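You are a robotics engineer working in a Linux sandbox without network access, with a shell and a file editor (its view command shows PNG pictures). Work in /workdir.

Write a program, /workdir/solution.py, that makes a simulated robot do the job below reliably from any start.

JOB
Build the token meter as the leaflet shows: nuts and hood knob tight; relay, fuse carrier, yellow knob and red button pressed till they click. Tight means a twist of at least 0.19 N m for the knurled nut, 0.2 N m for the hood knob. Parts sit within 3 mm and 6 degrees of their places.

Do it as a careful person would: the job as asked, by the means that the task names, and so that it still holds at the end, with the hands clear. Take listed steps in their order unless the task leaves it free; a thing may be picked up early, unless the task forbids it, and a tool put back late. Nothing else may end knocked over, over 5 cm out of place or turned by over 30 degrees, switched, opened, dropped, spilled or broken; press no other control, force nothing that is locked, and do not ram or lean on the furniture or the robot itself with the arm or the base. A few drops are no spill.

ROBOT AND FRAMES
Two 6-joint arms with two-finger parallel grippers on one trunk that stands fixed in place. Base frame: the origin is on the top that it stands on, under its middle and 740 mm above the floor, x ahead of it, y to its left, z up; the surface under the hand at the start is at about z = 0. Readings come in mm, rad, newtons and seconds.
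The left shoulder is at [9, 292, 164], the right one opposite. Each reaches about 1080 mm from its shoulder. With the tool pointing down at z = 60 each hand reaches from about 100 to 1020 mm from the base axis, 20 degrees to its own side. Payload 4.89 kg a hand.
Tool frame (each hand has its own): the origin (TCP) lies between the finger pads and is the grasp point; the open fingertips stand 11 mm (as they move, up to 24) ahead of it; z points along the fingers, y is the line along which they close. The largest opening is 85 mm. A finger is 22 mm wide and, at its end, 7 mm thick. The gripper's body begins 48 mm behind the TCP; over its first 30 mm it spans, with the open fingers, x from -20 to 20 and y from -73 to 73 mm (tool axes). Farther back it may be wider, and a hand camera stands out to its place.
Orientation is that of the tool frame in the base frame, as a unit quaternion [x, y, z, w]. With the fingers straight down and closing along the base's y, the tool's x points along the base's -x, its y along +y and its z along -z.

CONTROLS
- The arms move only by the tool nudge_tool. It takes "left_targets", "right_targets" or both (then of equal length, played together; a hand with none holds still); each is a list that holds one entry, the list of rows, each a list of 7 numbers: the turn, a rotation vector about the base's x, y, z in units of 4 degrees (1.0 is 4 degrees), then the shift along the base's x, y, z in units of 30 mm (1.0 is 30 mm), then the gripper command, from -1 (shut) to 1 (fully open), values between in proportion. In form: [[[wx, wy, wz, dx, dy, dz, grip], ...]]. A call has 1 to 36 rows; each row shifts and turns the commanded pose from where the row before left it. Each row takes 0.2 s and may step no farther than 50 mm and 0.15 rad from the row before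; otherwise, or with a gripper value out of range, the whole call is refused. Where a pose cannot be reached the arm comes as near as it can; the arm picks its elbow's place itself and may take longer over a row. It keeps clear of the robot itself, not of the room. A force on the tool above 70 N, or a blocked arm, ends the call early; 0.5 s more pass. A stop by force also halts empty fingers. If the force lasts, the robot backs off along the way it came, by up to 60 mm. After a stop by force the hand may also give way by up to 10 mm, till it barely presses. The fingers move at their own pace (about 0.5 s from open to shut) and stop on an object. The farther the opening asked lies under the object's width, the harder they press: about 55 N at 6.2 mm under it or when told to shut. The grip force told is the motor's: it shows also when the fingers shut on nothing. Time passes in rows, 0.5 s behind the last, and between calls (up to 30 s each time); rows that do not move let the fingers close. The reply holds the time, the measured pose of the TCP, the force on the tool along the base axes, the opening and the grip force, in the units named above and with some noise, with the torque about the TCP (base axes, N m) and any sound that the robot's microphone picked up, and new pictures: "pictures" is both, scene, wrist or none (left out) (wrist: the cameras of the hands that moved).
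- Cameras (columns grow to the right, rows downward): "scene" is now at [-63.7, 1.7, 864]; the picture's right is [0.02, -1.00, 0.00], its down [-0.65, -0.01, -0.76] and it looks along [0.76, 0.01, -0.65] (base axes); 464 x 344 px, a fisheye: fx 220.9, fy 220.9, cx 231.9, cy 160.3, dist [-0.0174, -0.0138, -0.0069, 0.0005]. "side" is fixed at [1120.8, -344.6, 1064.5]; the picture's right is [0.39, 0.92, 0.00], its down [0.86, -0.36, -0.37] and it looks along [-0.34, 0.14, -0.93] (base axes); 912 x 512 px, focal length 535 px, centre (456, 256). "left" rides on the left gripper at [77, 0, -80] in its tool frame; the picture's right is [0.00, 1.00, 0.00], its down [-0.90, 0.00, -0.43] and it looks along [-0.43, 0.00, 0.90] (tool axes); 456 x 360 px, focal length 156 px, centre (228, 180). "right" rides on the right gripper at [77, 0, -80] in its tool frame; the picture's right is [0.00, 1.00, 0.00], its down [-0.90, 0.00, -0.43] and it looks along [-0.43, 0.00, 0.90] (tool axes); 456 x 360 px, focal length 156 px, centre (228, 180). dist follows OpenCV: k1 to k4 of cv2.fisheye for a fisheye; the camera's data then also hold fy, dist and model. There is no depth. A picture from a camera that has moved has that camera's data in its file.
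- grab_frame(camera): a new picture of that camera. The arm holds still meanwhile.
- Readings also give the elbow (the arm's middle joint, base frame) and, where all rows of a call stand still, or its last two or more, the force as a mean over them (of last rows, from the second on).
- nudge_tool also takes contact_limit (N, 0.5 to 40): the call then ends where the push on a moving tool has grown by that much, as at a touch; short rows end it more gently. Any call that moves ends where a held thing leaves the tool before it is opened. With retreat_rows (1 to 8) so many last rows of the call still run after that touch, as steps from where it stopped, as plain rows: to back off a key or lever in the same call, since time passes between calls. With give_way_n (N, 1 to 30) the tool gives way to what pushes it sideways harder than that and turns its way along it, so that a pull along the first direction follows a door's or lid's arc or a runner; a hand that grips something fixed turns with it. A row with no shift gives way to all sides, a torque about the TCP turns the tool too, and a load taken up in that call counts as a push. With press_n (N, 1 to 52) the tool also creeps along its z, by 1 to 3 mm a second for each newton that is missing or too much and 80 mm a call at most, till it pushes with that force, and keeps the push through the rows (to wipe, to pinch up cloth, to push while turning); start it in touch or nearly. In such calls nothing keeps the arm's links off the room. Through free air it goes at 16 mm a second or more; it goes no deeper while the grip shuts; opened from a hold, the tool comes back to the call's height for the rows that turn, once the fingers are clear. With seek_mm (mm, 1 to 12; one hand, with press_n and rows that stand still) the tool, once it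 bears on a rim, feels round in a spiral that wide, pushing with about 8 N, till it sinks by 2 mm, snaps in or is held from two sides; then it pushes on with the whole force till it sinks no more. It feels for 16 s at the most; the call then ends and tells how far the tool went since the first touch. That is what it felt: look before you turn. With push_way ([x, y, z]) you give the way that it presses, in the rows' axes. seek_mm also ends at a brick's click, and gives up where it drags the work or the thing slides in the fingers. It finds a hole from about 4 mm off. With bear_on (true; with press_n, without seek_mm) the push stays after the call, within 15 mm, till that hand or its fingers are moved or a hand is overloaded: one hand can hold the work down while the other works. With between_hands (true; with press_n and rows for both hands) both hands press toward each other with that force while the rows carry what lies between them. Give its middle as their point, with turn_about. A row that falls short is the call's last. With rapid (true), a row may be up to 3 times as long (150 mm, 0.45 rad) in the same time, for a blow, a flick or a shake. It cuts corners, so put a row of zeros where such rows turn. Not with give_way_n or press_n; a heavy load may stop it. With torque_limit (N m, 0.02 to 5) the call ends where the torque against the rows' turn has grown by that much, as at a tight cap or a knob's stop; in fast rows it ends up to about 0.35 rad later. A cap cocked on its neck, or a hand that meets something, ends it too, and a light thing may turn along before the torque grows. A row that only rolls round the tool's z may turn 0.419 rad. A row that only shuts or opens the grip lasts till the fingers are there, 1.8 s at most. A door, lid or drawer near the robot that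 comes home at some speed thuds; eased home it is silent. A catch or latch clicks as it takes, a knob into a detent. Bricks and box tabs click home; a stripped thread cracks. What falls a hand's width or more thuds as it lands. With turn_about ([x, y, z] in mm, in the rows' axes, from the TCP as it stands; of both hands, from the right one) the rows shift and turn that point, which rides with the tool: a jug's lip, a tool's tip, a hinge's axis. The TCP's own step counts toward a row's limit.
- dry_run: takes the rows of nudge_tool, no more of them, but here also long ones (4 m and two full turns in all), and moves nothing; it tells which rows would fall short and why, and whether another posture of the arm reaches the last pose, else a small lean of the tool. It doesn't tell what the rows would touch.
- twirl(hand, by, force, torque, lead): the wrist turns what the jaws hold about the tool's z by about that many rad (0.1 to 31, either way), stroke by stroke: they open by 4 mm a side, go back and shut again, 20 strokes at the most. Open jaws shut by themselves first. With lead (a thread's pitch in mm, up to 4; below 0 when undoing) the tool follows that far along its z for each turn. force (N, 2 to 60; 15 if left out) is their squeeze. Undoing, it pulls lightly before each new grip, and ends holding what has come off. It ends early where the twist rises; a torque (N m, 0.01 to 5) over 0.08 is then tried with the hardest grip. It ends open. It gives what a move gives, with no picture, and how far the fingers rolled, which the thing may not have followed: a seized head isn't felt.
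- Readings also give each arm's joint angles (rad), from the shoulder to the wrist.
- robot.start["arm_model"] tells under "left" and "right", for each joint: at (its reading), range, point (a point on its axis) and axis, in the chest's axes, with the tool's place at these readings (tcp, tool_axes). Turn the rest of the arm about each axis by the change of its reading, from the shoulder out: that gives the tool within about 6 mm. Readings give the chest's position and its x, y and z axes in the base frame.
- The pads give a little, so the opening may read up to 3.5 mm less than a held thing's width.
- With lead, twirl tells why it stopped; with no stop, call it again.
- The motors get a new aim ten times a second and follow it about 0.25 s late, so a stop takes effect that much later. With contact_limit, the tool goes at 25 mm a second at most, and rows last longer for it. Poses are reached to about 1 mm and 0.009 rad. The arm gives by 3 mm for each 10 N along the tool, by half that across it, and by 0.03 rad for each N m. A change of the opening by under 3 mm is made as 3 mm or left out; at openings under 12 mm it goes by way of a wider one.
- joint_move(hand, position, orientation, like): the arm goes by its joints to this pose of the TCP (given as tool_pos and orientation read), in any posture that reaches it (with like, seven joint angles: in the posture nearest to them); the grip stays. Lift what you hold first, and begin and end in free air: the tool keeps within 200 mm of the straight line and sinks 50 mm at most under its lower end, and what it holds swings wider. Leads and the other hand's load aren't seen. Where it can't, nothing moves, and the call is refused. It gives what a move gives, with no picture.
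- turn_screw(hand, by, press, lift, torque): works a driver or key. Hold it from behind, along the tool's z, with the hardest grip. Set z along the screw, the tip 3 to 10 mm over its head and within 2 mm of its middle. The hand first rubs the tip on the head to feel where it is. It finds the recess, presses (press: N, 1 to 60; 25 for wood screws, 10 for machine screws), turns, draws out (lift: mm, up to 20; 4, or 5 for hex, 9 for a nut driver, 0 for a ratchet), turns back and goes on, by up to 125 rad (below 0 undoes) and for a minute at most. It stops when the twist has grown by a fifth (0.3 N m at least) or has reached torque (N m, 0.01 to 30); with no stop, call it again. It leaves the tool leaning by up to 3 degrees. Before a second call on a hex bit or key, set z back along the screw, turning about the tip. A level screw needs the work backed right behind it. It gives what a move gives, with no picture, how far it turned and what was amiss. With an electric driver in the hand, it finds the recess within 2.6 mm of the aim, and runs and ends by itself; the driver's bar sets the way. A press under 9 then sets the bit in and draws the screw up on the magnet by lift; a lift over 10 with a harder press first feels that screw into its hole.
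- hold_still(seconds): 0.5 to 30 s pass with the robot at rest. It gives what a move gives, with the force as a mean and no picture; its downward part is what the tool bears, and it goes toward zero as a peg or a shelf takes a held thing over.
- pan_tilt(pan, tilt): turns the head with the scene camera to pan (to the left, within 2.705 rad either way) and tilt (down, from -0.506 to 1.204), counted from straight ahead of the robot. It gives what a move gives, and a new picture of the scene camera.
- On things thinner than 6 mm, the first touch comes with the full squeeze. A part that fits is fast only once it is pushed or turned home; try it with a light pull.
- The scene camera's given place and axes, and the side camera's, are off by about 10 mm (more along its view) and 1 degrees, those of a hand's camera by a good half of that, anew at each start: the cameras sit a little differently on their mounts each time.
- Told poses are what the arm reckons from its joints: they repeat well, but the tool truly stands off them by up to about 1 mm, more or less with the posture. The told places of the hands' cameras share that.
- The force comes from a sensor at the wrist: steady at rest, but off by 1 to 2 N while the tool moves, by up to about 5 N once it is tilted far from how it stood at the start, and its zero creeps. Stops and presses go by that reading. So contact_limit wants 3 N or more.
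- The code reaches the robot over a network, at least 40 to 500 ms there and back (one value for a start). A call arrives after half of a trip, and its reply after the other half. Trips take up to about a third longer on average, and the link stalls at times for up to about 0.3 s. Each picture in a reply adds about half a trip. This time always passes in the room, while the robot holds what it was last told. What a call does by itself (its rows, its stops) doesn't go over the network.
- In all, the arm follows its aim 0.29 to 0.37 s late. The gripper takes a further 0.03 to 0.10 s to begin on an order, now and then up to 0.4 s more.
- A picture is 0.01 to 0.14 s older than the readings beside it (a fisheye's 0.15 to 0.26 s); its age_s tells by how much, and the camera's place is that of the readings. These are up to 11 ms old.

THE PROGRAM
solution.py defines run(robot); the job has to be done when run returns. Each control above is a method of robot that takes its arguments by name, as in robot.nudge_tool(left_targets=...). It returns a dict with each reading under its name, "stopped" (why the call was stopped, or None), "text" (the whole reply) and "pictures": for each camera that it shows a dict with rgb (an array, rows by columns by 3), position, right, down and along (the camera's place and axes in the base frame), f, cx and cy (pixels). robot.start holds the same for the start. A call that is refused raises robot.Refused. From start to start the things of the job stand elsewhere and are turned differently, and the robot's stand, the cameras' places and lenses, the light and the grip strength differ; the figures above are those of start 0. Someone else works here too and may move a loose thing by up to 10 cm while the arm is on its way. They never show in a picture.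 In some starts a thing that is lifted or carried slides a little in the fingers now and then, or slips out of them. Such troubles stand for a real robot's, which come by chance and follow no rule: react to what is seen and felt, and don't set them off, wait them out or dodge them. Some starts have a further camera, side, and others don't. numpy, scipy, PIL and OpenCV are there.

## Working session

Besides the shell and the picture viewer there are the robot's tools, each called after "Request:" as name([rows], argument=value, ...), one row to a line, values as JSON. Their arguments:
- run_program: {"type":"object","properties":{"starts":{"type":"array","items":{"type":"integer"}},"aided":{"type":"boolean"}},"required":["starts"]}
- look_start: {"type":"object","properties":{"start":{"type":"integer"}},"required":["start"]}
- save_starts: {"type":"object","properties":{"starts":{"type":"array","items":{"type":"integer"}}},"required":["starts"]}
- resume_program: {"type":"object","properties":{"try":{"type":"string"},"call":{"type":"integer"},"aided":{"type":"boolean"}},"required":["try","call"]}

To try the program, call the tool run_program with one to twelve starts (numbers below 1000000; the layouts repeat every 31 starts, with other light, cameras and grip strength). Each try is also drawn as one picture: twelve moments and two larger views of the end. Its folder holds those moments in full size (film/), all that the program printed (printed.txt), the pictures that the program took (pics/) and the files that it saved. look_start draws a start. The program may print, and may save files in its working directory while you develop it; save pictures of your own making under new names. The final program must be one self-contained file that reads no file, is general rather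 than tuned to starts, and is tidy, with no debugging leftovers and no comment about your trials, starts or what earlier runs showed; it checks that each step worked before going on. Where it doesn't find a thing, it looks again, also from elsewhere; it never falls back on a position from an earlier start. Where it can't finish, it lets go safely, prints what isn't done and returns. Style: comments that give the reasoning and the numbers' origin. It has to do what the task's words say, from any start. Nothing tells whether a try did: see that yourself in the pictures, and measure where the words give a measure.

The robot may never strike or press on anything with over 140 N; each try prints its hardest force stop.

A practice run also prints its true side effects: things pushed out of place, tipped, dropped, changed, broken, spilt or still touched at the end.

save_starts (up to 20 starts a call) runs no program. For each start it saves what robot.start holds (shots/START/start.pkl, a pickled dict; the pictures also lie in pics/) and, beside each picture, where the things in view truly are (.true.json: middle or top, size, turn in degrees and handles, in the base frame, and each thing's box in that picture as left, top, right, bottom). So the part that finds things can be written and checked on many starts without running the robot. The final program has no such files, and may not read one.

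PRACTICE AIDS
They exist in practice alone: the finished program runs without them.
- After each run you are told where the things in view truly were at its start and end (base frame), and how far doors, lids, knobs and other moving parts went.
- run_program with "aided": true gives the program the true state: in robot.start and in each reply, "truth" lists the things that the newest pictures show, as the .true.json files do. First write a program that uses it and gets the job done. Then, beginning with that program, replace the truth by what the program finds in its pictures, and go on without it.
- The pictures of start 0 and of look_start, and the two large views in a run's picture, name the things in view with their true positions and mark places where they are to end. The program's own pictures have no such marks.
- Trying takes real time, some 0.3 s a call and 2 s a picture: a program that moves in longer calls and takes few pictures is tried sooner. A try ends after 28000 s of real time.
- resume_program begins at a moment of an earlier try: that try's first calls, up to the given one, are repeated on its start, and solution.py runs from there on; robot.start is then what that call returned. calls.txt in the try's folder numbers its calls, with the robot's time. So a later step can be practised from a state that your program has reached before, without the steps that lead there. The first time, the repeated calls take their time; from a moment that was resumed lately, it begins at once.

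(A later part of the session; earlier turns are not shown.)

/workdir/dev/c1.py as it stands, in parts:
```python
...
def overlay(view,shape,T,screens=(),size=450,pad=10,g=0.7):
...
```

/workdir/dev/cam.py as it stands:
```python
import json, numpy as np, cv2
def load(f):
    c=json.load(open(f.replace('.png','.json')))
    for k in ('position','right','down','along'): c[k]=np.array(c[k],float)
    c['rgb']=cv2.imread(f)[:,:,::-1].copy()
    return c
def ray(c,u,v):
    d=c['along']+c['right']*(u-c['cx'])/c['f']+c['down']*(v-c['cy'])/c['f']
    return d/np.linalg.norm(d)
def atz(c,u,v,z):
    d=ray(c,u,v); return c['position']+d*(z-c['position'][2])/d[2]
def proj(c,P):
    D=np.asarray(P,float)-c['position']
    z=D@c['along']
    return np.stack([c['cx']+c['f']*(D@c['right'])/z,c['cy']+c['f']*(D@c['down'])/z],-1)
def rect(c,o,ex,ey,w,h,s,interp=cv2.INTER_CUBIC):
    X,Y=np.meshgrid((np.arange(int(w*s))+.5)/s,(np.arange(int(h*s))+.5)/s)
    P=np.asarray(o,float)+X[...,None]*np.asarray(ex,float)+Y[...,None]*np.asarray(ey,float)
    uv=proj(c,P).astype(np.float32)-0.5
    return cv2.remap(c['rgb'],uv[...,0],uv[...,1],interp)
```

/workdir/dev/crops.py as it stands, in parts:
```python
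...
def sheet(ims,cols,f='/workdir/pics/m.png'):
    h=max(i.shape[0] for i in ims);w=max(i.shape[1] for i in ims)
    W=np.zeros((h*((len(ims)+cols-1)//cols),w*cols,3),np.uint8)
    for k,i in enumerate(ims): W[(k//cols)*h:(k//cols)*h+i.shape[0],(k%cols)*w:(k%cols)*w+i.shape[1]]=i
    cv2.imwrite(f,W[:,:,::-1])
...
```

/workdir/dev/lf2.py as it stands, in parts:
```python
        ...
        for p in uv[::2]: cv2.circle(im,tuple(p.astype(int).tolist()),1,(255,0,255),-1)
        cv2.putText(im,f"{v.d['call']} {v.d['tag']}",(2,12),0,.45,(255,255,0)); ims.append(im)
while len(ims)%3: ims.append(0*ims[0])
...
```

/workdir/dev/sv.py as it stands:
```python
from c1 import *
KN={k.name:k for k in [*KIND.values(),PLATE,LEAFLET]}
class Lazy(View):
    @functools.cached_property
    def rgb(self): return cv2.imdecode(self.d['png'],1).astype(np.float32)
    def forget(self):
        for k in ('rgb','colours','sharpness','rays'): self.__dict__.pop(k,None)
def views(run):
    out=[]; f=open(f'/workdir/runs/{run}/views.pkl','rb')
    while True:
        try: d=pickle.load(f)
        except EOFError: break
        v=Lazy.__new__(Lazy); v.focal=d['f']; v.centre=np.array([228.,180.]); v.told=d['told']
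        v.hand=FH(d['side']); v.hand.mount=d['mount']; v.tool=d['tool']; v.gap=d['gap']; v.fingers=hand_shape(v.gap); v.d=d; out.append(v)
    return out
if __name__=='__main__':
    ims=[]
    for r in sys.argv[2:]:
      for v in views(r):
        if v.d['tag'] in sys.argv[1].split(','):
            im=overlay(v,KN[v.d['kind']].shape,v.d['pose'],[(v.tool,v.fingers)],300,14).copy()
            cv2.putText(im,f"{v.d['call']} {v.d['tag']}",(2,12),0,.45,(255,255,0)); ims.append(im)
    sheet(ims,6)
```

Request:
run_program(starts=[152,153,154,155,156,157])

```text
start 152: the program ran to its end; ended at 4024 s after 1253 calls; force stops 0; side effects: none; picture: runs/038_start152/film.png
truly, at the start (base frame, mm): timer board middle [789.0, -486.0, 13.0], turned -75.0 degrees; transformer middle [976.0, -313.0, 16.0], turned -96.0 degrees; token track middle [916.0, -456.0, 12.0], turned -105.0 degrees; gauge rail middle [888.0, -328.0, 6.0], turned -142.0 degrees; round magnet middle [856.0, 27.0, 9.0], turned 132.0 degrees; track cover middle [948.0, -65.0, 9.0], turned -127.0 degrees; cash cup middle [766.0, -361.0, 20.0], turned -126.0 degrees; meter hood middle [704.0, 233.0, 41.0], turned 35.0 degrees; relay middle [679.0, -357.0, 10.0], turned -5.0 degrees; fuse carrier middle [658.0, -282.0, 6.0], turned 17.0 degrees; knurled nut middle [944.0, -167.0, 8.0], turned -112.0 degrees; knurled nut middle [929.0, 181.0, 8.0], turned 4.0 degrees; hood knob middle [810.0, 57.0, 9.0], turned 113.0 degrees; minutes knob middle [670.0, -467.0, 9.0], turned -138.0 degrees; return button middle [997.0, 259.0, 9.0], turned -65.0 degrees; meter leaflet middle [507.0, -241.0, 133.0], turned 88.0 degrees
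truly, at the end (base frame, mm): timer board middle [705.0, -211.0, 29.0], turned 85.0 degrees; transformer middle [784.0, -239.0, 24.0], turned 85.0 degrees; token track middle [717.0, -87.0, 20.0], turned 85.0 degrees; gauge rail middle [728.0, -95.0, 25.0], turned -95.0 degrees; round magnet middle [709.0, -74.0, 22.0], turned -146.0 degrees; track cover middle [717.0, -87.0, 41.0], turned -95.0 degrees; cash cup middle [798.0, -88.0, 28.0], turned 85.0 degrees; meter hood middle [751.0, -145.0, 49.0], turned 85.0 degrees; relay middle [788.0, -194.0, 24.0], turned -95.0 degrees; fuse carrier middle [791.0, -158.0, 23.0], turned -95.0 degrees; knurled nut middle [722.0, -128.0, 43.0], turned -50.0 degrees; knurled nut middle [713.0, -47.0, 43.0], turned -26.0 degrees; hood knob middle [748.0, -171.0, 78.0], turned -170.0 degrees; minutes knob middle [742.0, -234.0, 80.0], turned -36.0 degrees; return button middle [762.0, -47.0, 80.0], turned 25.0 degrees; meter leaflet middle [507.0, -241.0, 133.0], turned 88.0 degrees
relay: the part slipped out of the right hand
relay: the fingers closed to 7.9 mm on the relay
fuse carrier: the fuse carrier does not click
track cover: the part slipped out of the right hand
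track cover: the fingers closed to 30.4 mm on the track cover
track cover: the fingers closed to 30.4 mm on the track cover
track cover: the fingers closed to 30.4 mm on the track cover
track cover: the track cover has slid in the fingers
cash cup: the cash cup has slid in the fingers
cash cup: the cash cup has slid in the fingers
cash cup: the part slipped out of the right hand
knocked fuse carrier 1 0 6 picture 985
transformer: the meter is not where it was
The token meter is built.

start 153: the program ran to its end; ended at 2969 s after 1007 calls; force stops 0; side effects: none; picture: runs/038_start153/film.png
truly, at the start (base frame, mm): timer board middle [500.0, -528.0, 13.0], turned -164.0 degrees; transformer middle [886.0, -474.0, 16.0], turned -44.0 degrees; token track middle [709.0, -669.0, 12.0], turned -18.0 degrees; gauge rail middle [920.0, -299.0, 6.0], turned -46.0 degrees; round magnet middle [782.0, -444.0, 9.0], turned 57.0 degrees; track cover middle [935.0, -118.0, 9.0], turned -164.0 degrees; cash cup middle [848.0, -632.0, 20.0], turned 154.0 degrees; meter hood middle [686.0, 154.0, 41.0], turned 77.0 degrees; relay middle [669.0, -452.0, 10.0], turned -62.0 degrees; fuse carrier middle [899.0, -539.0, 6.0], turned -69.0 degrees; knurled nut middle [961.0, -44.0, 8.0], turned -40.0 degrees; knurled nut middle [759.0, -57.0, 8.0], turned 51.0 degrees; hood knob middle [657.0, -118.0, 9.0], turned -23.0 degrees; minutes knob middle [824.0, -456.0, 9.0], turned -147.0 degrees; return button middle [916.0, 40.0, 9.0], turned 134.0 degrees; meter leaflet middle [488.0, -245.0, 133.0], turned 86.0 degrees
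truly, at the end (base frame, mm): timer board middle [694.0, -313.0, 29.0], turned 85.0 degrees; transformer middle [774.0, -339.0, 24.0], turned -95.0 degrees; token track middle [707.0, -189.0, 20.0], turned 84.0 degrees; gauge rail middle [719.0, -197.0, 25.0], turned -96.0 degrees; round magnet middle [700.0, -176.0, 22.0], turned 139.0 degrees; track cover middle [707.0, -187.0, 41.0], turned -96.0 degrees; cash cup middle [788.0, -189.0, 28.0], turned 85.0 degrees; meter hood middle [740.0, -246.0, 49.0], turned 85.0 degrees; relay middle [777.0, -295.0, 24.0], turned 84.0 degrees; fuse carrier middle [781.0, -258.0, 23.0], turned 85.0 degrees; knurled nut middle [711.0, -228.0, 43.0], turned 32.0 degrees; knurled nut middle [703.0, -147.0, 43.0], turned 118.0 degrees; hood knob middle [737.0, -271.0, 78.0], turned -90.0 degrees; minutes knob middle [731.0, -334.0, 80.0], turned -49.0 degrees; return button middle [752.0, -147.0, 80.0], turned -149.0 degrees; meter leaflet middle [488.0, -245.0, 133.0], turned 86.0 degrees
transformer: the part slipped out of the right hand
relay: the relay does not click
fuse carrier: the fuse carrier has slid in the fingers
fuse carrier: the part slipped out of the right hand
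knocked fuse carrier 1 8 6 picture 732
transformer: the meter is not where it was
The token meter is built.

start 154: the program ran to its end; ended at 2873 s after 975 calls; force stops 0; side effects: none; picture: runs/038_start154/film.png
truly, at the start (base frame, mm): timer board middle [580.0, -651.0, 13.0], turned 85.0 degrees; transformer middle [805.0, -496.0, 16.0], turned 165.0 degrees; token track middle [939.0, -434.0, 12.0], turned 73.0 degrees; gauge rail middle [762.0, -88.0, 6.0], turned -75.0 degrees; round magnet middle [752.0, -444.0, 9.0], turned 75.0 degrees; track cover middle [946.0, -246.0, 9.0], turned 124.0 degrees; cash cup middle [918.0, -568.0, 20.0], turned -82.0 degrees; meter hood middle [783.0, 96.0, 41.0], turned -127.0 degrees; relay middle [779.0, -552.0, 10.0], turned 93.0 degrees; fuse carrier middle [809.0, -647.0, 6.0], turned -105.0 degrees; knurled nut middle [915.0, -145.0, 8.0], turned 8.0 degrees; knurled nut middle [987.0, -89.0, 8.0], turned 20.0 degrees; hood knob middle [1004.0, 19.0, 9.0], turned 8.0 degrees; minutes knob middle [982.0, -656.0, 9.0], turned 94.0 degrees; return button middle [886.0, -85.0, 9.0], turned -92.0 degrees; meter leaflet middle [495.0, -304.0, 133.0], turned 90.0 degrees
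truly, at the end (base frame, mm): timer board middle [706.0, -308.0, 29.0], turned 81.0 degrees; transformer middle [784.0, -340.0, 24.0], turned -99.0 degrees; token track middle [727.0, -185.0, 20.0], turned 81.0 degrees; gauge rail middle [738.0, -195.0, 25.0], turned -99.0 degrees; round magnet middle [720.0, -172.0, 22.0], turned 139.0 degrees; track cover middle [727.0, -185.0, 41.0], turned 81.0 degrees; cash cup middle [807.0, -191.0, 28.0], turned -99.0 degrees; meter hood middle [756.0, -245.0, 49.0], turned 81.0 degrees; relay middle [790.0, -296.0, 25.0], turned 81.0 degrees; fuse carrier middle [796.0, -260.0, 23.0], turned 81.0 degrees; knurled nut middle [728.0, -226.0, 43.0], turned 69.0 degrees; knurled nut middle [725.0, -144.0, 43.0], turned 102.0 degrees; hood knob middle [752.0, -270.0, 78.0], turned 67.0 degrees; minutes knob middle [742.0, -332.0, 80.0], turned 128.0 degrees; return button middle [774.0, -147.0, 80.0], turned -14.0 degrees; meter leaflet middle [495.0, -304.0, 133.0], turned 90.0 degrees
fuse carrier: the part slipped out of the right hand
yellow knob: the part slipped out of the right hand
knocked relay 1 0 6 picture 612
transformer: the meter is not where it was
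hood: the part slipped out of the right hand
hood: the hood has slid in the fingers
hood: the hood has slid in the fingers
yellow knob: the part slipped out of the right hand
The token meter is built.

start 155: the program ran to its end; ended at 2715 s after 953 calls; force stops 0; side effects: none; picture: runs/038_start155/film.png
truly, at the start (base frame, mm): timer board middle [723.0, -383.0, 13.0], turned 101.0 degrees; transformer middle [847.0, -331.0, 16.0], turned 103.0 degrees; token track middle [899.0, -547.0, 12.0], turned 51.0 degrees; gauge rail middle [930.0, -172.0, 6.0], turned -4.0 degrees; round magnet middle [943.0, -371.0, 9.0], turned 0.0 degrees; track cover middle [970.0, -89.0, 9.0], turned 89.0 degrees; cash cup middle [717.0, -526.0, 20.0], turned -177.0 degrees; meter hood middle [830.0, 85.0, 41.0], turned -3.0 degrees; relay middle [913.0, -449.0, 10.0], turned -85.0 degrees; fuse carrier middle [831.0, -405.0, 6.0], turned -115.0 degrees; knurled nut middle [665.0, -10.0, 8.0], turned -143.0 degrees; knurled nut middle [632.0, -134.0, 8.0], turned 57.0 degrees; hood knob middle [828.0, 209.0, 9.0], turned 165.0 degrees; minutes knob middle [601.0, -546.0, 9.0], turned 175.0 degrees; return button middle [742.0, 229.0, 9.0], turned -81.0 degrees; meter leaflet middle [486.0, -231.0, 133.0], turned 86.0 degrees
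truly, at the end (base frame, mm): timer board middle [699.0, -213.0, 29.0], turned 84.0 degrees; transformer middle [779.0, -241.0, 24.0], turned 84.0 degrees; token track middle [712.0, -88.0, 20.0], turned 85.0 degrees; gauge rail middle [724.0, -97.0, 25.0], turned 85.0 degrees; round magnet middle [705.0, -75.0, 22.0], turned 90.0 degrees; track cover middle [712.0, -88.0, 41.0], turned 84.0 degrees; cash cup middle [794.0, -90.0, 28.0], turned -96.0 degrees; meter hood middle [745.0, -147.0, 49.0], turned 85.0 degrees; relay middle [783.0, -196.0, 24.0], turned 85.0 degrees; fuse carrier middle [786.0, -159.0, 24.0], turned 84.0 degrees; knurled nut middle [709.0, -48.0, 43.0], turned -86.0 degrees; knurled nut middle [717.0, -129.0, 43.0], turned 106.0 degrees; hood knob middle [743.0, -172.0, 78.0], turned -117.0 degrees; minutes knob middle [737.0, -235.0, 80.0], turned -81.0 degrees; return button middle [758.0, -48.0, 80.0], turned 12.0 degrees
transformer: the fingers closed to 24.0 mm on the transformer
relay: the relay does not click
knocked fuse carrier 1 3 10 picture 673
transformer: the meter is not where it was
The token meter is built.

start 156: the program ran to its end; ended at 3744 s after 1161 calls; force stops 0; side effects: none; picture: runs/038_start156/film.png
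truly, at the start (base frame, mm): timer board middle [600.0, -607.0, 13.0], turned -33.0 degrees; transformer middle [735.0, -441.0, 16.0], turned -1.0 degrees; token track middle [952.0, -261.0, 12.0], turned -56.0 degrees; gauge rail middle [803.0, -448.0, 6.0], turned 98.0 degrees; round magnet middle [642.0, -170.0, 9.0], turned 35.0 degrees; track cover middle [952.0, -164.0, 9.0], turned 172.0 degrees; cash cup middle [772.0, -705.0, 20.0], turned -115.0 degrees; meter hood middle [700.0, 128.0, 41.0], turned 42.0 degrees; relay middle [933.0, -518.0, 10.0], turned 160.0 degrees; fuse carrier middle [860.0, -530.0, 6.0], turned -71.0 degrees; knurled nut middle [870.0, 177.0, 8.0], turned -179.0 degrees; knurled nut middle [891.0, 43.0, 8.0], turned -81.0 degrees; hood knob middle [913.0, -8.0, 9.0], turned 38.0 degrees; minutes knob middle [787.0, -581.0, 9.0], turned -49.0 degrees; return button middle [986.0, -99.0, 9.0], turned 167.0 degrees; meter leaflet middle [484.0, -291.0, 133.0], turned 81.0 degrees
truly, at the end (base frame, mm): timer board middle [710.0, -316.0, 29.0], turned 87.0 degrees; transformer middle [790.0, -341.0, 24.0], turned 87.0 degrees; token track middle [719.0, -192.0, 20.0], turned 87.0 degrees; gauge rail middle [731.0, -200.0, 25.0], turned 87.0 degrees; round magnet middle [711.0, -180.0, 22.0], turned 84.0 degrees; track cover middle [719.0, -192.0, 41.0], turned 86.0 degrees; cash cup middle [799.0, -189.0, 28.0], turned -94.0 degrees; meter hood middle [753.0, -248.0, 49.0], turned 87.0 degrees; relay middle [792.0, -296.0, 24.0], turned 87.0 degrees; fuse carrier middle [794.0, -259.0, 24.0], turned -93.0 degrees; knurled nut middle [724.0, -232.0, 43.0], turned -96.0 degrees; knurled nut middle [713.0, -151.0, 43.0],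 turned 6.0 degrees; hood knob middle [752.0, -273.0, 78.0], turned -70.0 degrees; minutes knob middle [748.0, -336.0, 80.0], turned 146.0 degrees; return button middle [762.0, -149.0, 80.0], turned -106.0 degrees; meter leaflet middle [484.0, -291.0, 133.0], turned 81.0 degrees
transformer: the part slipped out of the right hand
relay: the relay does not click
relay: the relay has slid in the fingers
relay: the relay has slid in the fingers
fuse carrier: the fuse carrier does not click
fuse carrier: the part slipped out of the right hand
hood knob: the part slipped out of the left hand
knocked fuse carrier 1 0 6 picture 904
transformer: the meter is not where it was
yellow knob: the part slipped out of the right hand
The token meter is built.

start 157: the program ran to its end; ended at 2430 s after 961 calls; force stops 0; side effects: none; picture: runs/038_start157/film.png
truly, at the start (base frame, mm): timer board middle [812.0, -546.0, 13.0], turned -149.0 degrees; transformer middle [669.0, -593.0, 16.0], turned -37.0 degrees; token track middle [902.0, -409.0, 12.0], turned 68.0 degrees; gauge rail middle [637.0, -230.0, 6.0], turned -136.0 degrees; round magnet middle [1002.0, 35.0, 9.0], turned -119.0 degrees; track cover middle [922.0, -61.0, 9.0], turned 105.0 degrees; cash cup middle [815.0, -675.0, 20.0], turned 81.0 degrees; meter hood middle [631.0, 173.0, 41.0], turned -60.0 degrees; relay middle [685.0, -381.0, 10.0], turned -149.0 degrees; fuse carrier middle [914.0, -187.0, 6.0], turned 11.0 degrees; knurled nut middle [967.0, 150.0, 8.0], turned 38.0 degrees; knurled nut middle [860.0, 10.0, 8.0], turned 91.0 degrees; hood knob middle [929.0, 202.0, 9.0], turned -17.0 degrees; minutes knob middle [916.0, -287.0, 9.0], turned 51.0 degrees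; return button middle [801.0, 130.0, 9.0], turned -91.0 degrees; meter leaflet middle [473.0, -225.0, 133.0], turned 88.0 degrees
truly, at the end (base frame, mm): timer board middle [705.0, -256.0, 29.0], turned 81.0 degrees; transformer middle [783.0, -289.0, 24.0], turned 81.0 degrees; token track middle [727.0, -134.0, 20.0], turned 81.0 degrees; gauge rail middle [738.0, -144.0, 25.0], turned -99.0 degrees; round magnet middle [720.0, -121.0, 22.0], turned -47.0 degrees; track cover middle [727.0, -134.0, 41.0], turned 81.0 degrees; cash cup middle [807.0, -140.0, 28.0], turned 81.0 degrees; meter hood middle [755.0, -194.0, 49.0], turned 81.0 degrees; relay middle [789.0, -245.0, 25.0], turned 81.0 degrees; fuse carrier middle [795.0, -208.0, 23.0], turned 80.0 degrees; knurled nut middle [725.0, -93.0, 43.0], turned 94.0 degrees; knurled nut middle [728.0, -174.0, 43.0], turned 171.0 degrees; hood knob middle [751.0, -218.0, 78.0], turned 77.0 degrees; minutes knob middle [741.0, -281.0, 80.0], turned 131.0 degrees; return button middle [774.0, -96.0, 80.0], turned -25.0 degrees
relay: the relay does not click
knocked relay 1 0 10 picture 756
transformer: the meter is not where it was
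The token meter is built.
```

```bash
cd /workdir; for s in 152 153 154 155 156 157; do echo == $s; grep -E "KNOCK" runs/038_start$s/log.txt | awk 'NR%5==1' | cut -c1-90; grep -cE "KNOCK.*True" runs/038_start$s/log.txt; grep -E "\] (touch|still home)" runs/038_start$s/log.txt | cut -c1-80; grep -c "\bpop\b" runs/038_start$s/text.txt; done
```

```text
== 152
[959] KNOCK fuse carrier 0 [3.  0.4 0.3] False
[964] KNOCK fuse carrier 5 [20.3  1.4  3.7] False
[969] KNOCK fuse carrier 10 [12.1  0.6  4.8] False
[974] KNOCK fuse carrier 15 [20.5  0.4  4.7] False
[979] KNOCK fuse carrier 20 [18.1  0.3  6. ] False
0
[1008] touch -0.76 [-0.2  0.7  1.2]
[1009] still home transformer -0.76 False
[1016] touch -0.36 [-0.3  0.4  0.4]
[1017] still home timer board -0.36 False
[1024] touch -0.45 [-0.1  0.4  1.5]
[1025] still home relay -0.45 False
[1033] touch 3.59 [-0.9  0.5  0.6]
[1039] still home fuse carrier -0.31 False
[1251] touch -0.35 [-0.3  0.4  1.4]
[1252] still home red button -0.35 False
0
== 153
[705] KNOCK fuse carrier 0 [2.7 1.2 0. ] False
[710] KNOCK fuse carrier 5 [19.4  2.4  2.5] False
[715] KNOCK fuse carrier 10 [19.5  0.9  4.4] False
[720] KNOCK fuse carrier 15 [10.3  0.3  4.5] False
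[725] KNOCK fuse carrier 20 [19.4  0.3  4.7] False
0
[754] touch -0.02 [-1.7  0.4  0.9]
[755] still home transformer -0.02 False
[762] touch -0.03 [-1.6  0.2 -0.8]
[763] still home timer board -0.03 False
[772] touch 0.25 [-1.8  0.4 -0.2]
[773] still home relay 0.25 False
[779] touch 3.84 [-1.8  0.6 -0.3]
[784] still home fuse carrier 0.34 False
[1005] touch 0.3 [-1.2  0.7  0.4]
[1006] still home red button 0.3 False
0
== 154
[586] KNOCK relay 0 [-0.7 -0.6 -0.3] False
[591] KNOCK relay 5 [14.9  0.3  2.1] False
[596] KNOCK relay 10 [14.8 -2.2  5.2] False
[601] KNOCK relay 15 [ 9.4 -2.1  2.8] False
[606] KNOCK relay 20 [17.1 -2.1  2.3] False
0
[634] touch -1.44 [-1.2 -0.2  0.9]
[635] still home transformer -1.44 False
[643] touch -1.08 [-1.4 -0.7  0.5]
[644] still home timer board -1.08 False
[653] touch 1.92 [-1.2 -0.1  1.1]
[659] still home relay 0.42 False
[666] touch -0.99 [-1.2 -0.4  1.3]
[667] still home fuse carrier -0.99 False
[973] touch -0.88 [-1.1 -1.   2.1]
[974] still home red button -0.88 False
0
== 155
[646] KNOCK fuse carrier 0 [ 2.6 -0.9  0. ] False
[651] KNOCK fuse carrier 5 [18.7  0.1  1.9] False
[656] KNOCK fuse carrier 10 [17.2 -0.9  3.1] False
[661] KNOCK fuse carrier 15 [18.8 -2.   2.9] False
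[666] KNOCK fuse carrier 20 [19.   0.4  3.5] False
0
[695] touch -0.86 [-1.7 -1.4  1. ]
[696] still home transformer -0.86 False
[703] touch -0.82 [-1.3 -1.   0.6]
[704] still home timer board -0.82 False
[712] touch -1.09 [-2.  -1.2  0.7]
[713] still home relay -1.09 False
[721] touch 2.71 [-1.5 -0.7  0.2]
[727] still home fuse carrier 0.61 False
[951] touch -1.08 [-1.6 -1.8  0.3]
[952] still home red button -1.08 False
0
== 156
[878] KNOCK fuse carrier 0 [0.4 0.2 0.6] False
[883] KNOCK fuse carrier 5 [15.4  1.2  0.8] False
[888] KNOCK fuse carrier 10 [21.4 -1.   3.2] False
[893] KNOCK fuse carrier 15 [21.  -1.1  4.3] False
[898] KNOCK fuse carrier 20 [21.6 -0.9  4.6] False
0
[926] touch -0.43 [-0.1 -0.4  1.2]
[927] still home transformer -0.43 False
[934] touch -0.35 [0.4 0.5 0.3]
[935] still home timer board -0.35 False
[943] touch -0.28 [ 0.2 -0.4  1.2]
[944] still home relay -0.28 False
[950] touch 3.58 [ 0.2 -0.4  0.1]
[956] still home fuse carrier 0.58 False
[1159] touch -0.68 [-0.2  0.   1.2]
[1160] still home red button -0.68 False
0
== 157
[730] KNOCK relay 0 [-1.2 -0.4 -0.3] False
[735] KNOCK relay 5 [15.8  2.1  0.3] False
[740] KNOCK relay 10 [10.6 -2.8  5.1] False
[745] KNOCK relay 15 [10.8 -2.5  4.9] False
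[750] KNOCK relay 20 [16.  -0.4  2.1] False
0
[778] touch -0.72 [-1.5 -0.5  0.2]
[779] still home transformer -0.72 False
[787] touch -0.21 [-1.3  0.2  0.1]
[788] still home timer board -0.21 False
[797] touch 2.28 [-1.2  0.1  1.3]
[802] still home relay 0.58 False
[809] touch -0.75 [-0.6 -0.4  0.8]
[810] still home fuse carrier -0.75 False
[959] touch -0.65 [-1.1  0.1  1.2]
[960] still home red button -0.65 False
0
```

```bash
cd /workdir && grep -nE "STEP|TROUBLE|plan |slide|heard|NO LOW" runs/038_start152/log.txt | sed -n '/STEP 10/,/STEP 11/p' | cut -c1-260
```

```text
1422:[803] STEP 10 cash cup
1425:[804] plan cash cup right 0 44 True 10.0 [ 766.19 -360.29   -0.03   -0.     -0.     54.78] [826.21 -86.36   8.21   0.01   0.01  90.29]
1439:[815] slide 124.16 [ 3 17 11 22 23 12 44 39 18 38 53 43 24 13 15  7  9  6  4  6  8  5  3  4  4]
1448:[821] TROUBLE the cash cup has slid in the fingers
1470:[835] plan cash cup right 0 44 True 10.0 [ 765.39 -360.72   -0.17   -0.      0.   -123.87] [825.5  -86.59   7.99   0.01   0.01  90.3 ]
1486:[848] slide 111.8 [ 9  8 11 33 17 37 15 69 25 30 29 22  8  7  5  3  3  4  3  4  2  9 10  5  3]
1496:[855] TROUBLE the cash cup has slid in the fingers
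1518:[869] plan cash cup right 0 44 False 10.0 [ 765.11 -360.41   -0.11    0.      0.   -123.28] [ 910. -220.    0.    0.    0.   90.]
1533:[880] TROUBLE the part slipped out of the right hand
1555:[894] plan cash cup right 0 44 True 10.0 [ 807.4  -344.17   -0.18   -0.      0.    -85.68] [825.49 -86.88   8.     0.01   0.01  90.19]
1571:[907] slide 118.64 [10 11 12 20  6 21  5 16 24  9 23 55 66 42 17 27  5  3  6  4  6 13  7  5  5]
1582:[914] STEP 11 hood
```

```bash
cd /workdir && grep -nE "STEP|TROUBLE|plan |slide|heard|NO LOW|identify|trace|close |above " runs/038_start152/log.txt | sed -n '/STEP 7/,/STEP 8/p' | cut -c1-230; cd dev; export OMP_NUM_THREADS=1; cat > ck2.py <<'EOF'
from cases import *
run=sys.argv[1]; lo,hi=int(sys.argv[2]),int(sys.argv[3]); tags=sys.argv[4].split(',')
ims=[]
for v in views(run):
    if lo<=v.d['call']<=hi and v.d['tag'] in tags:
        im=overlay(v,KN[v.d['kind']].shape,v.d['pose'],[(v.tool,v.fingers)],380,40).copy()
        cv2.putText(im,f"{v.d['call']} {v.d['tag']}",(2,12),0,.45,(255,255,0)); ims.append(im)
sheet(ims[:12],4)
EOF
grep -n "def sheet" -A8 crops.py
```

```text
892:[429] STEP 7 track cover
895:[430] plan track cover left 30 28 False 10.0 [946.99 -64.73   0.02  -0.    -0.    53.7 ] [730.  50.   0.  -0.  -0. -90.]
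899:[433] close [-0.12  0.84 -0.16  0.    0.    0.48] 0.81
902:[435] above [ 0.02 -0.17 -0.18  0.   -0.    0.07] 0.81
909:[441] NO LOW WAY False 227.18
920:[449] plan track cover right 0 12 True 10.0 [729.36  50.25   0.02  -0.    -0.   -90.49] [746.1  -93.69  32.47   0.01   0.01  90.27]
923:[451] close [ 0.08  0.03  0.   -0.    0.    0.09] 0.91
927:[454] above [ 0.01  0.13 -0.   -0.   -0.   -0.03] 0.94
937:[462] TROUBLE the part slipped out of the right hand
955:[476] trace [692.01  12.14  16.5 ] 4
956:[476] identify track cover 1.61 [693.74  10.23   3.7   -4.72  -2.2  -26.83] [0. 0. 1.]
957:[476] plan track cover right 5 42.0 False 10 [693.74  10.23   3.7   -4.72  -2.2  -26.83] [700.  20.   0.   0.   0.   0.]
960:[478] close [ 0.09 -0.22  0.14 -0.55  0.09 -0.06] 0.83
964:[481] above [ 0.    0.12  0.11 -0.31 -0.22 -0.03] 0.83
970:[486] TROUBLE the fingers closed to 30.4 mm on the track cover
988:[500] trace [691.66   5.04  16.5 ] 4
989:[500] identify track cover 1.62 [690.91   5.11   3.69  -5.51  -1.95 -23.73] [0. 0. 1.]
990:[500] plan track cover right 6 42.0 False 10 [690.91   5.11   3.69  -5.51  -1.95 -23.73] [670.  20.   0.   0.   0.   0.]
993:[502] close [ 0.09 -0.03  0.11 -0.43  0.07 -0.06] 0.8
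997:[505] above [-0.01  0.01  0.09 -0.4  -0.28 -0.03] 0.84
1004:[511] TROUBLE the fingers closed to 30.4 mm on the track cover
1022:[525] trace [692.87  12.11  16.5 ] 4
1023:[525] identify track cover 1.61 [694.44  11.02   3.57  -5.2   -1.72 -24.49] [0. 0. 1.]
1024:[525] plan track cover right 5 42.0 False 10 [694.44  11.02   3.57  -5.2   -1.72 -24.49] [700.  20.   0.   0.   0.   0.]
1027:[527] close [ 0.19 -0.03  0.04 -0.22 -0.2  -0.05] 0.81
1031:[530] above [-0.05 -0.    0.03 -0.43 -0.09 -0.01] 0.84
1037:[535] TROUBLE the fingers closed to 30.4 mm on the track cover
1055:[549] trace [696.46  17.89  16.5 ] 4
1056:[549] identify track cover 1.77 [698.13  18.91  -0.2    0.    -0.   -24.76] [0. 0. 1.]
1057:[549] plan track cover right 0 12 True 10.0 [698.13  18.91  -0.2    0.    -0.   -24.76] [746.17 -94.16  32.01   0.01   0.01  90.04]
1060:[551] close [ 0.04  0.16  0.24 -0.    0.   -0.04] 0.91
1064:[554] above [-0.03 -0.    0.03  0.   -0.   -0.03] 0.92
1072:[561] slide 63.71 [12  4  7 22  4  3  3 27  3 27 30  9  3  4  3  3 10  9  2 14  7  4  3  3 12]
1081:[567] TROUBLE the track cover has slid in the fingers
1099:[581] trace [700.28  17.25  16.5 ] 4
1100:[581] identify track cover 1.8 [700.14  18.36  -0.06   0.    -0.   -24.39] [0. 0. 1.]
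1101:[581] plan track cover right 0 28 False 10.0 [700.14  18.36  -0.06   0.    -0.   -24.39] [700.  20.   0.   0.   0.   0.]
1104:[583] close [ 0.47  0.15  0.08 -0.    0.    0.06] 0.92
1108:[586] above [-0.15  0.02  0.05  0.    0.   -0.07] 0.88
1114:[591] NO LOW WAY False 2.12
1122:[596] plan track cover right 0 12 True 10.0 [703.34  17.92   0.02   0.    -0.     0.05] [745.87 -94.32  32.01   0.01   0.01  90.3 ]
1125:[598] close [ 0.28  0.06  0.02 -0.    0.   -0.02] 0.94
1129:[601] above [-0.02  0.1   0.03 -0.   -0.    0.04] 0.95
1138:[609] slide 63.69 [16  5 10 11 22  9  3  3  4  8  7 28 44 28  7  3  5  4  7  6  6 13  5 11  2]
1148:[615] STEP 8 knurled nut
8:def sheet(ims,cols,f='/workdir/pics/m.png'):
9-    h=max(i.shape[0] for i in ims);w=max(i.shape[1] for i in ims)
10-    W=np.zeros((h*((len(ims)+cols-1)//cols),w*cols,3),np.uint8)
11-    for k,i in enumerate(ims): W[(k//cols)*h:(k//cols)*h+i.shape[0],(k%cols)*w:(k%cols)*w+i.shape[1]]=i
12-    cv2.imwrite(f,W[:,:,::-1])
13-def gam(im,g=0.7): return (255*(im/255.)**g).astype(np.uint8)
14-from scipy.spatial.transform import Rotation as Rot
15-def fix(v,x):
16-    C=np.stack([v['right'],v['down'],v['along']],1); o=v['position']+C@np.asarray(x[:3]); C=C@Rot.from_rotvec(np.asarray(x[3:6])/100).as_matrix()
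```

```bash
cd /workdir/dev && export OMP_NUM_THREADS=1 && python3 ck2.py 038_start152 476 506 inspect,close,above; sed -n 964,971p ../runs/038_start152/log.txt | cut -c1-200
```

```text
[481] above [ 0.    0.12  0.11 -0.31 -0.22 -0.03] 0.83
[482]     nudge r 1  t 1620.7 [696.1, 17.3, 69.1] F [-0.8, 0.8, 0.1] gap 52.4 0.0  
[483]     nudge r 1  t 1621.8 [694.4, 15.5, 68.0] F [-0.3, 0.9, 0.1] gap 52.4 0.1  
[484]     nudge r 20 {'contact_limit': 5} t 1626.8 [692.5, 13.7, 28.1] F [-0.6, 0.5, 0.0] gap 52.4 0.0  
[485]     nudge r 2 {'pictures': 'wrist'} t 1628.3 [692.6, 14.2, 31.3] F [-2.4, 2.2, 6.2] gap 30.4 1.1  
[486]     nudge r 2  t 1630.4 [692.6, 14.1, 31.4] F [-0.9, 0.6, 0.0] gap 52.4 0.0  
[486] TROUBLE the fingers closed to 30.4 mm on the track cover
[487]     nudge r 10 {'contact_limit': 15} t 1633.3 [692.9, 13.2, 77.8] F [-1.0, 0.8, -0.3] gap 52.4 0.1  
```

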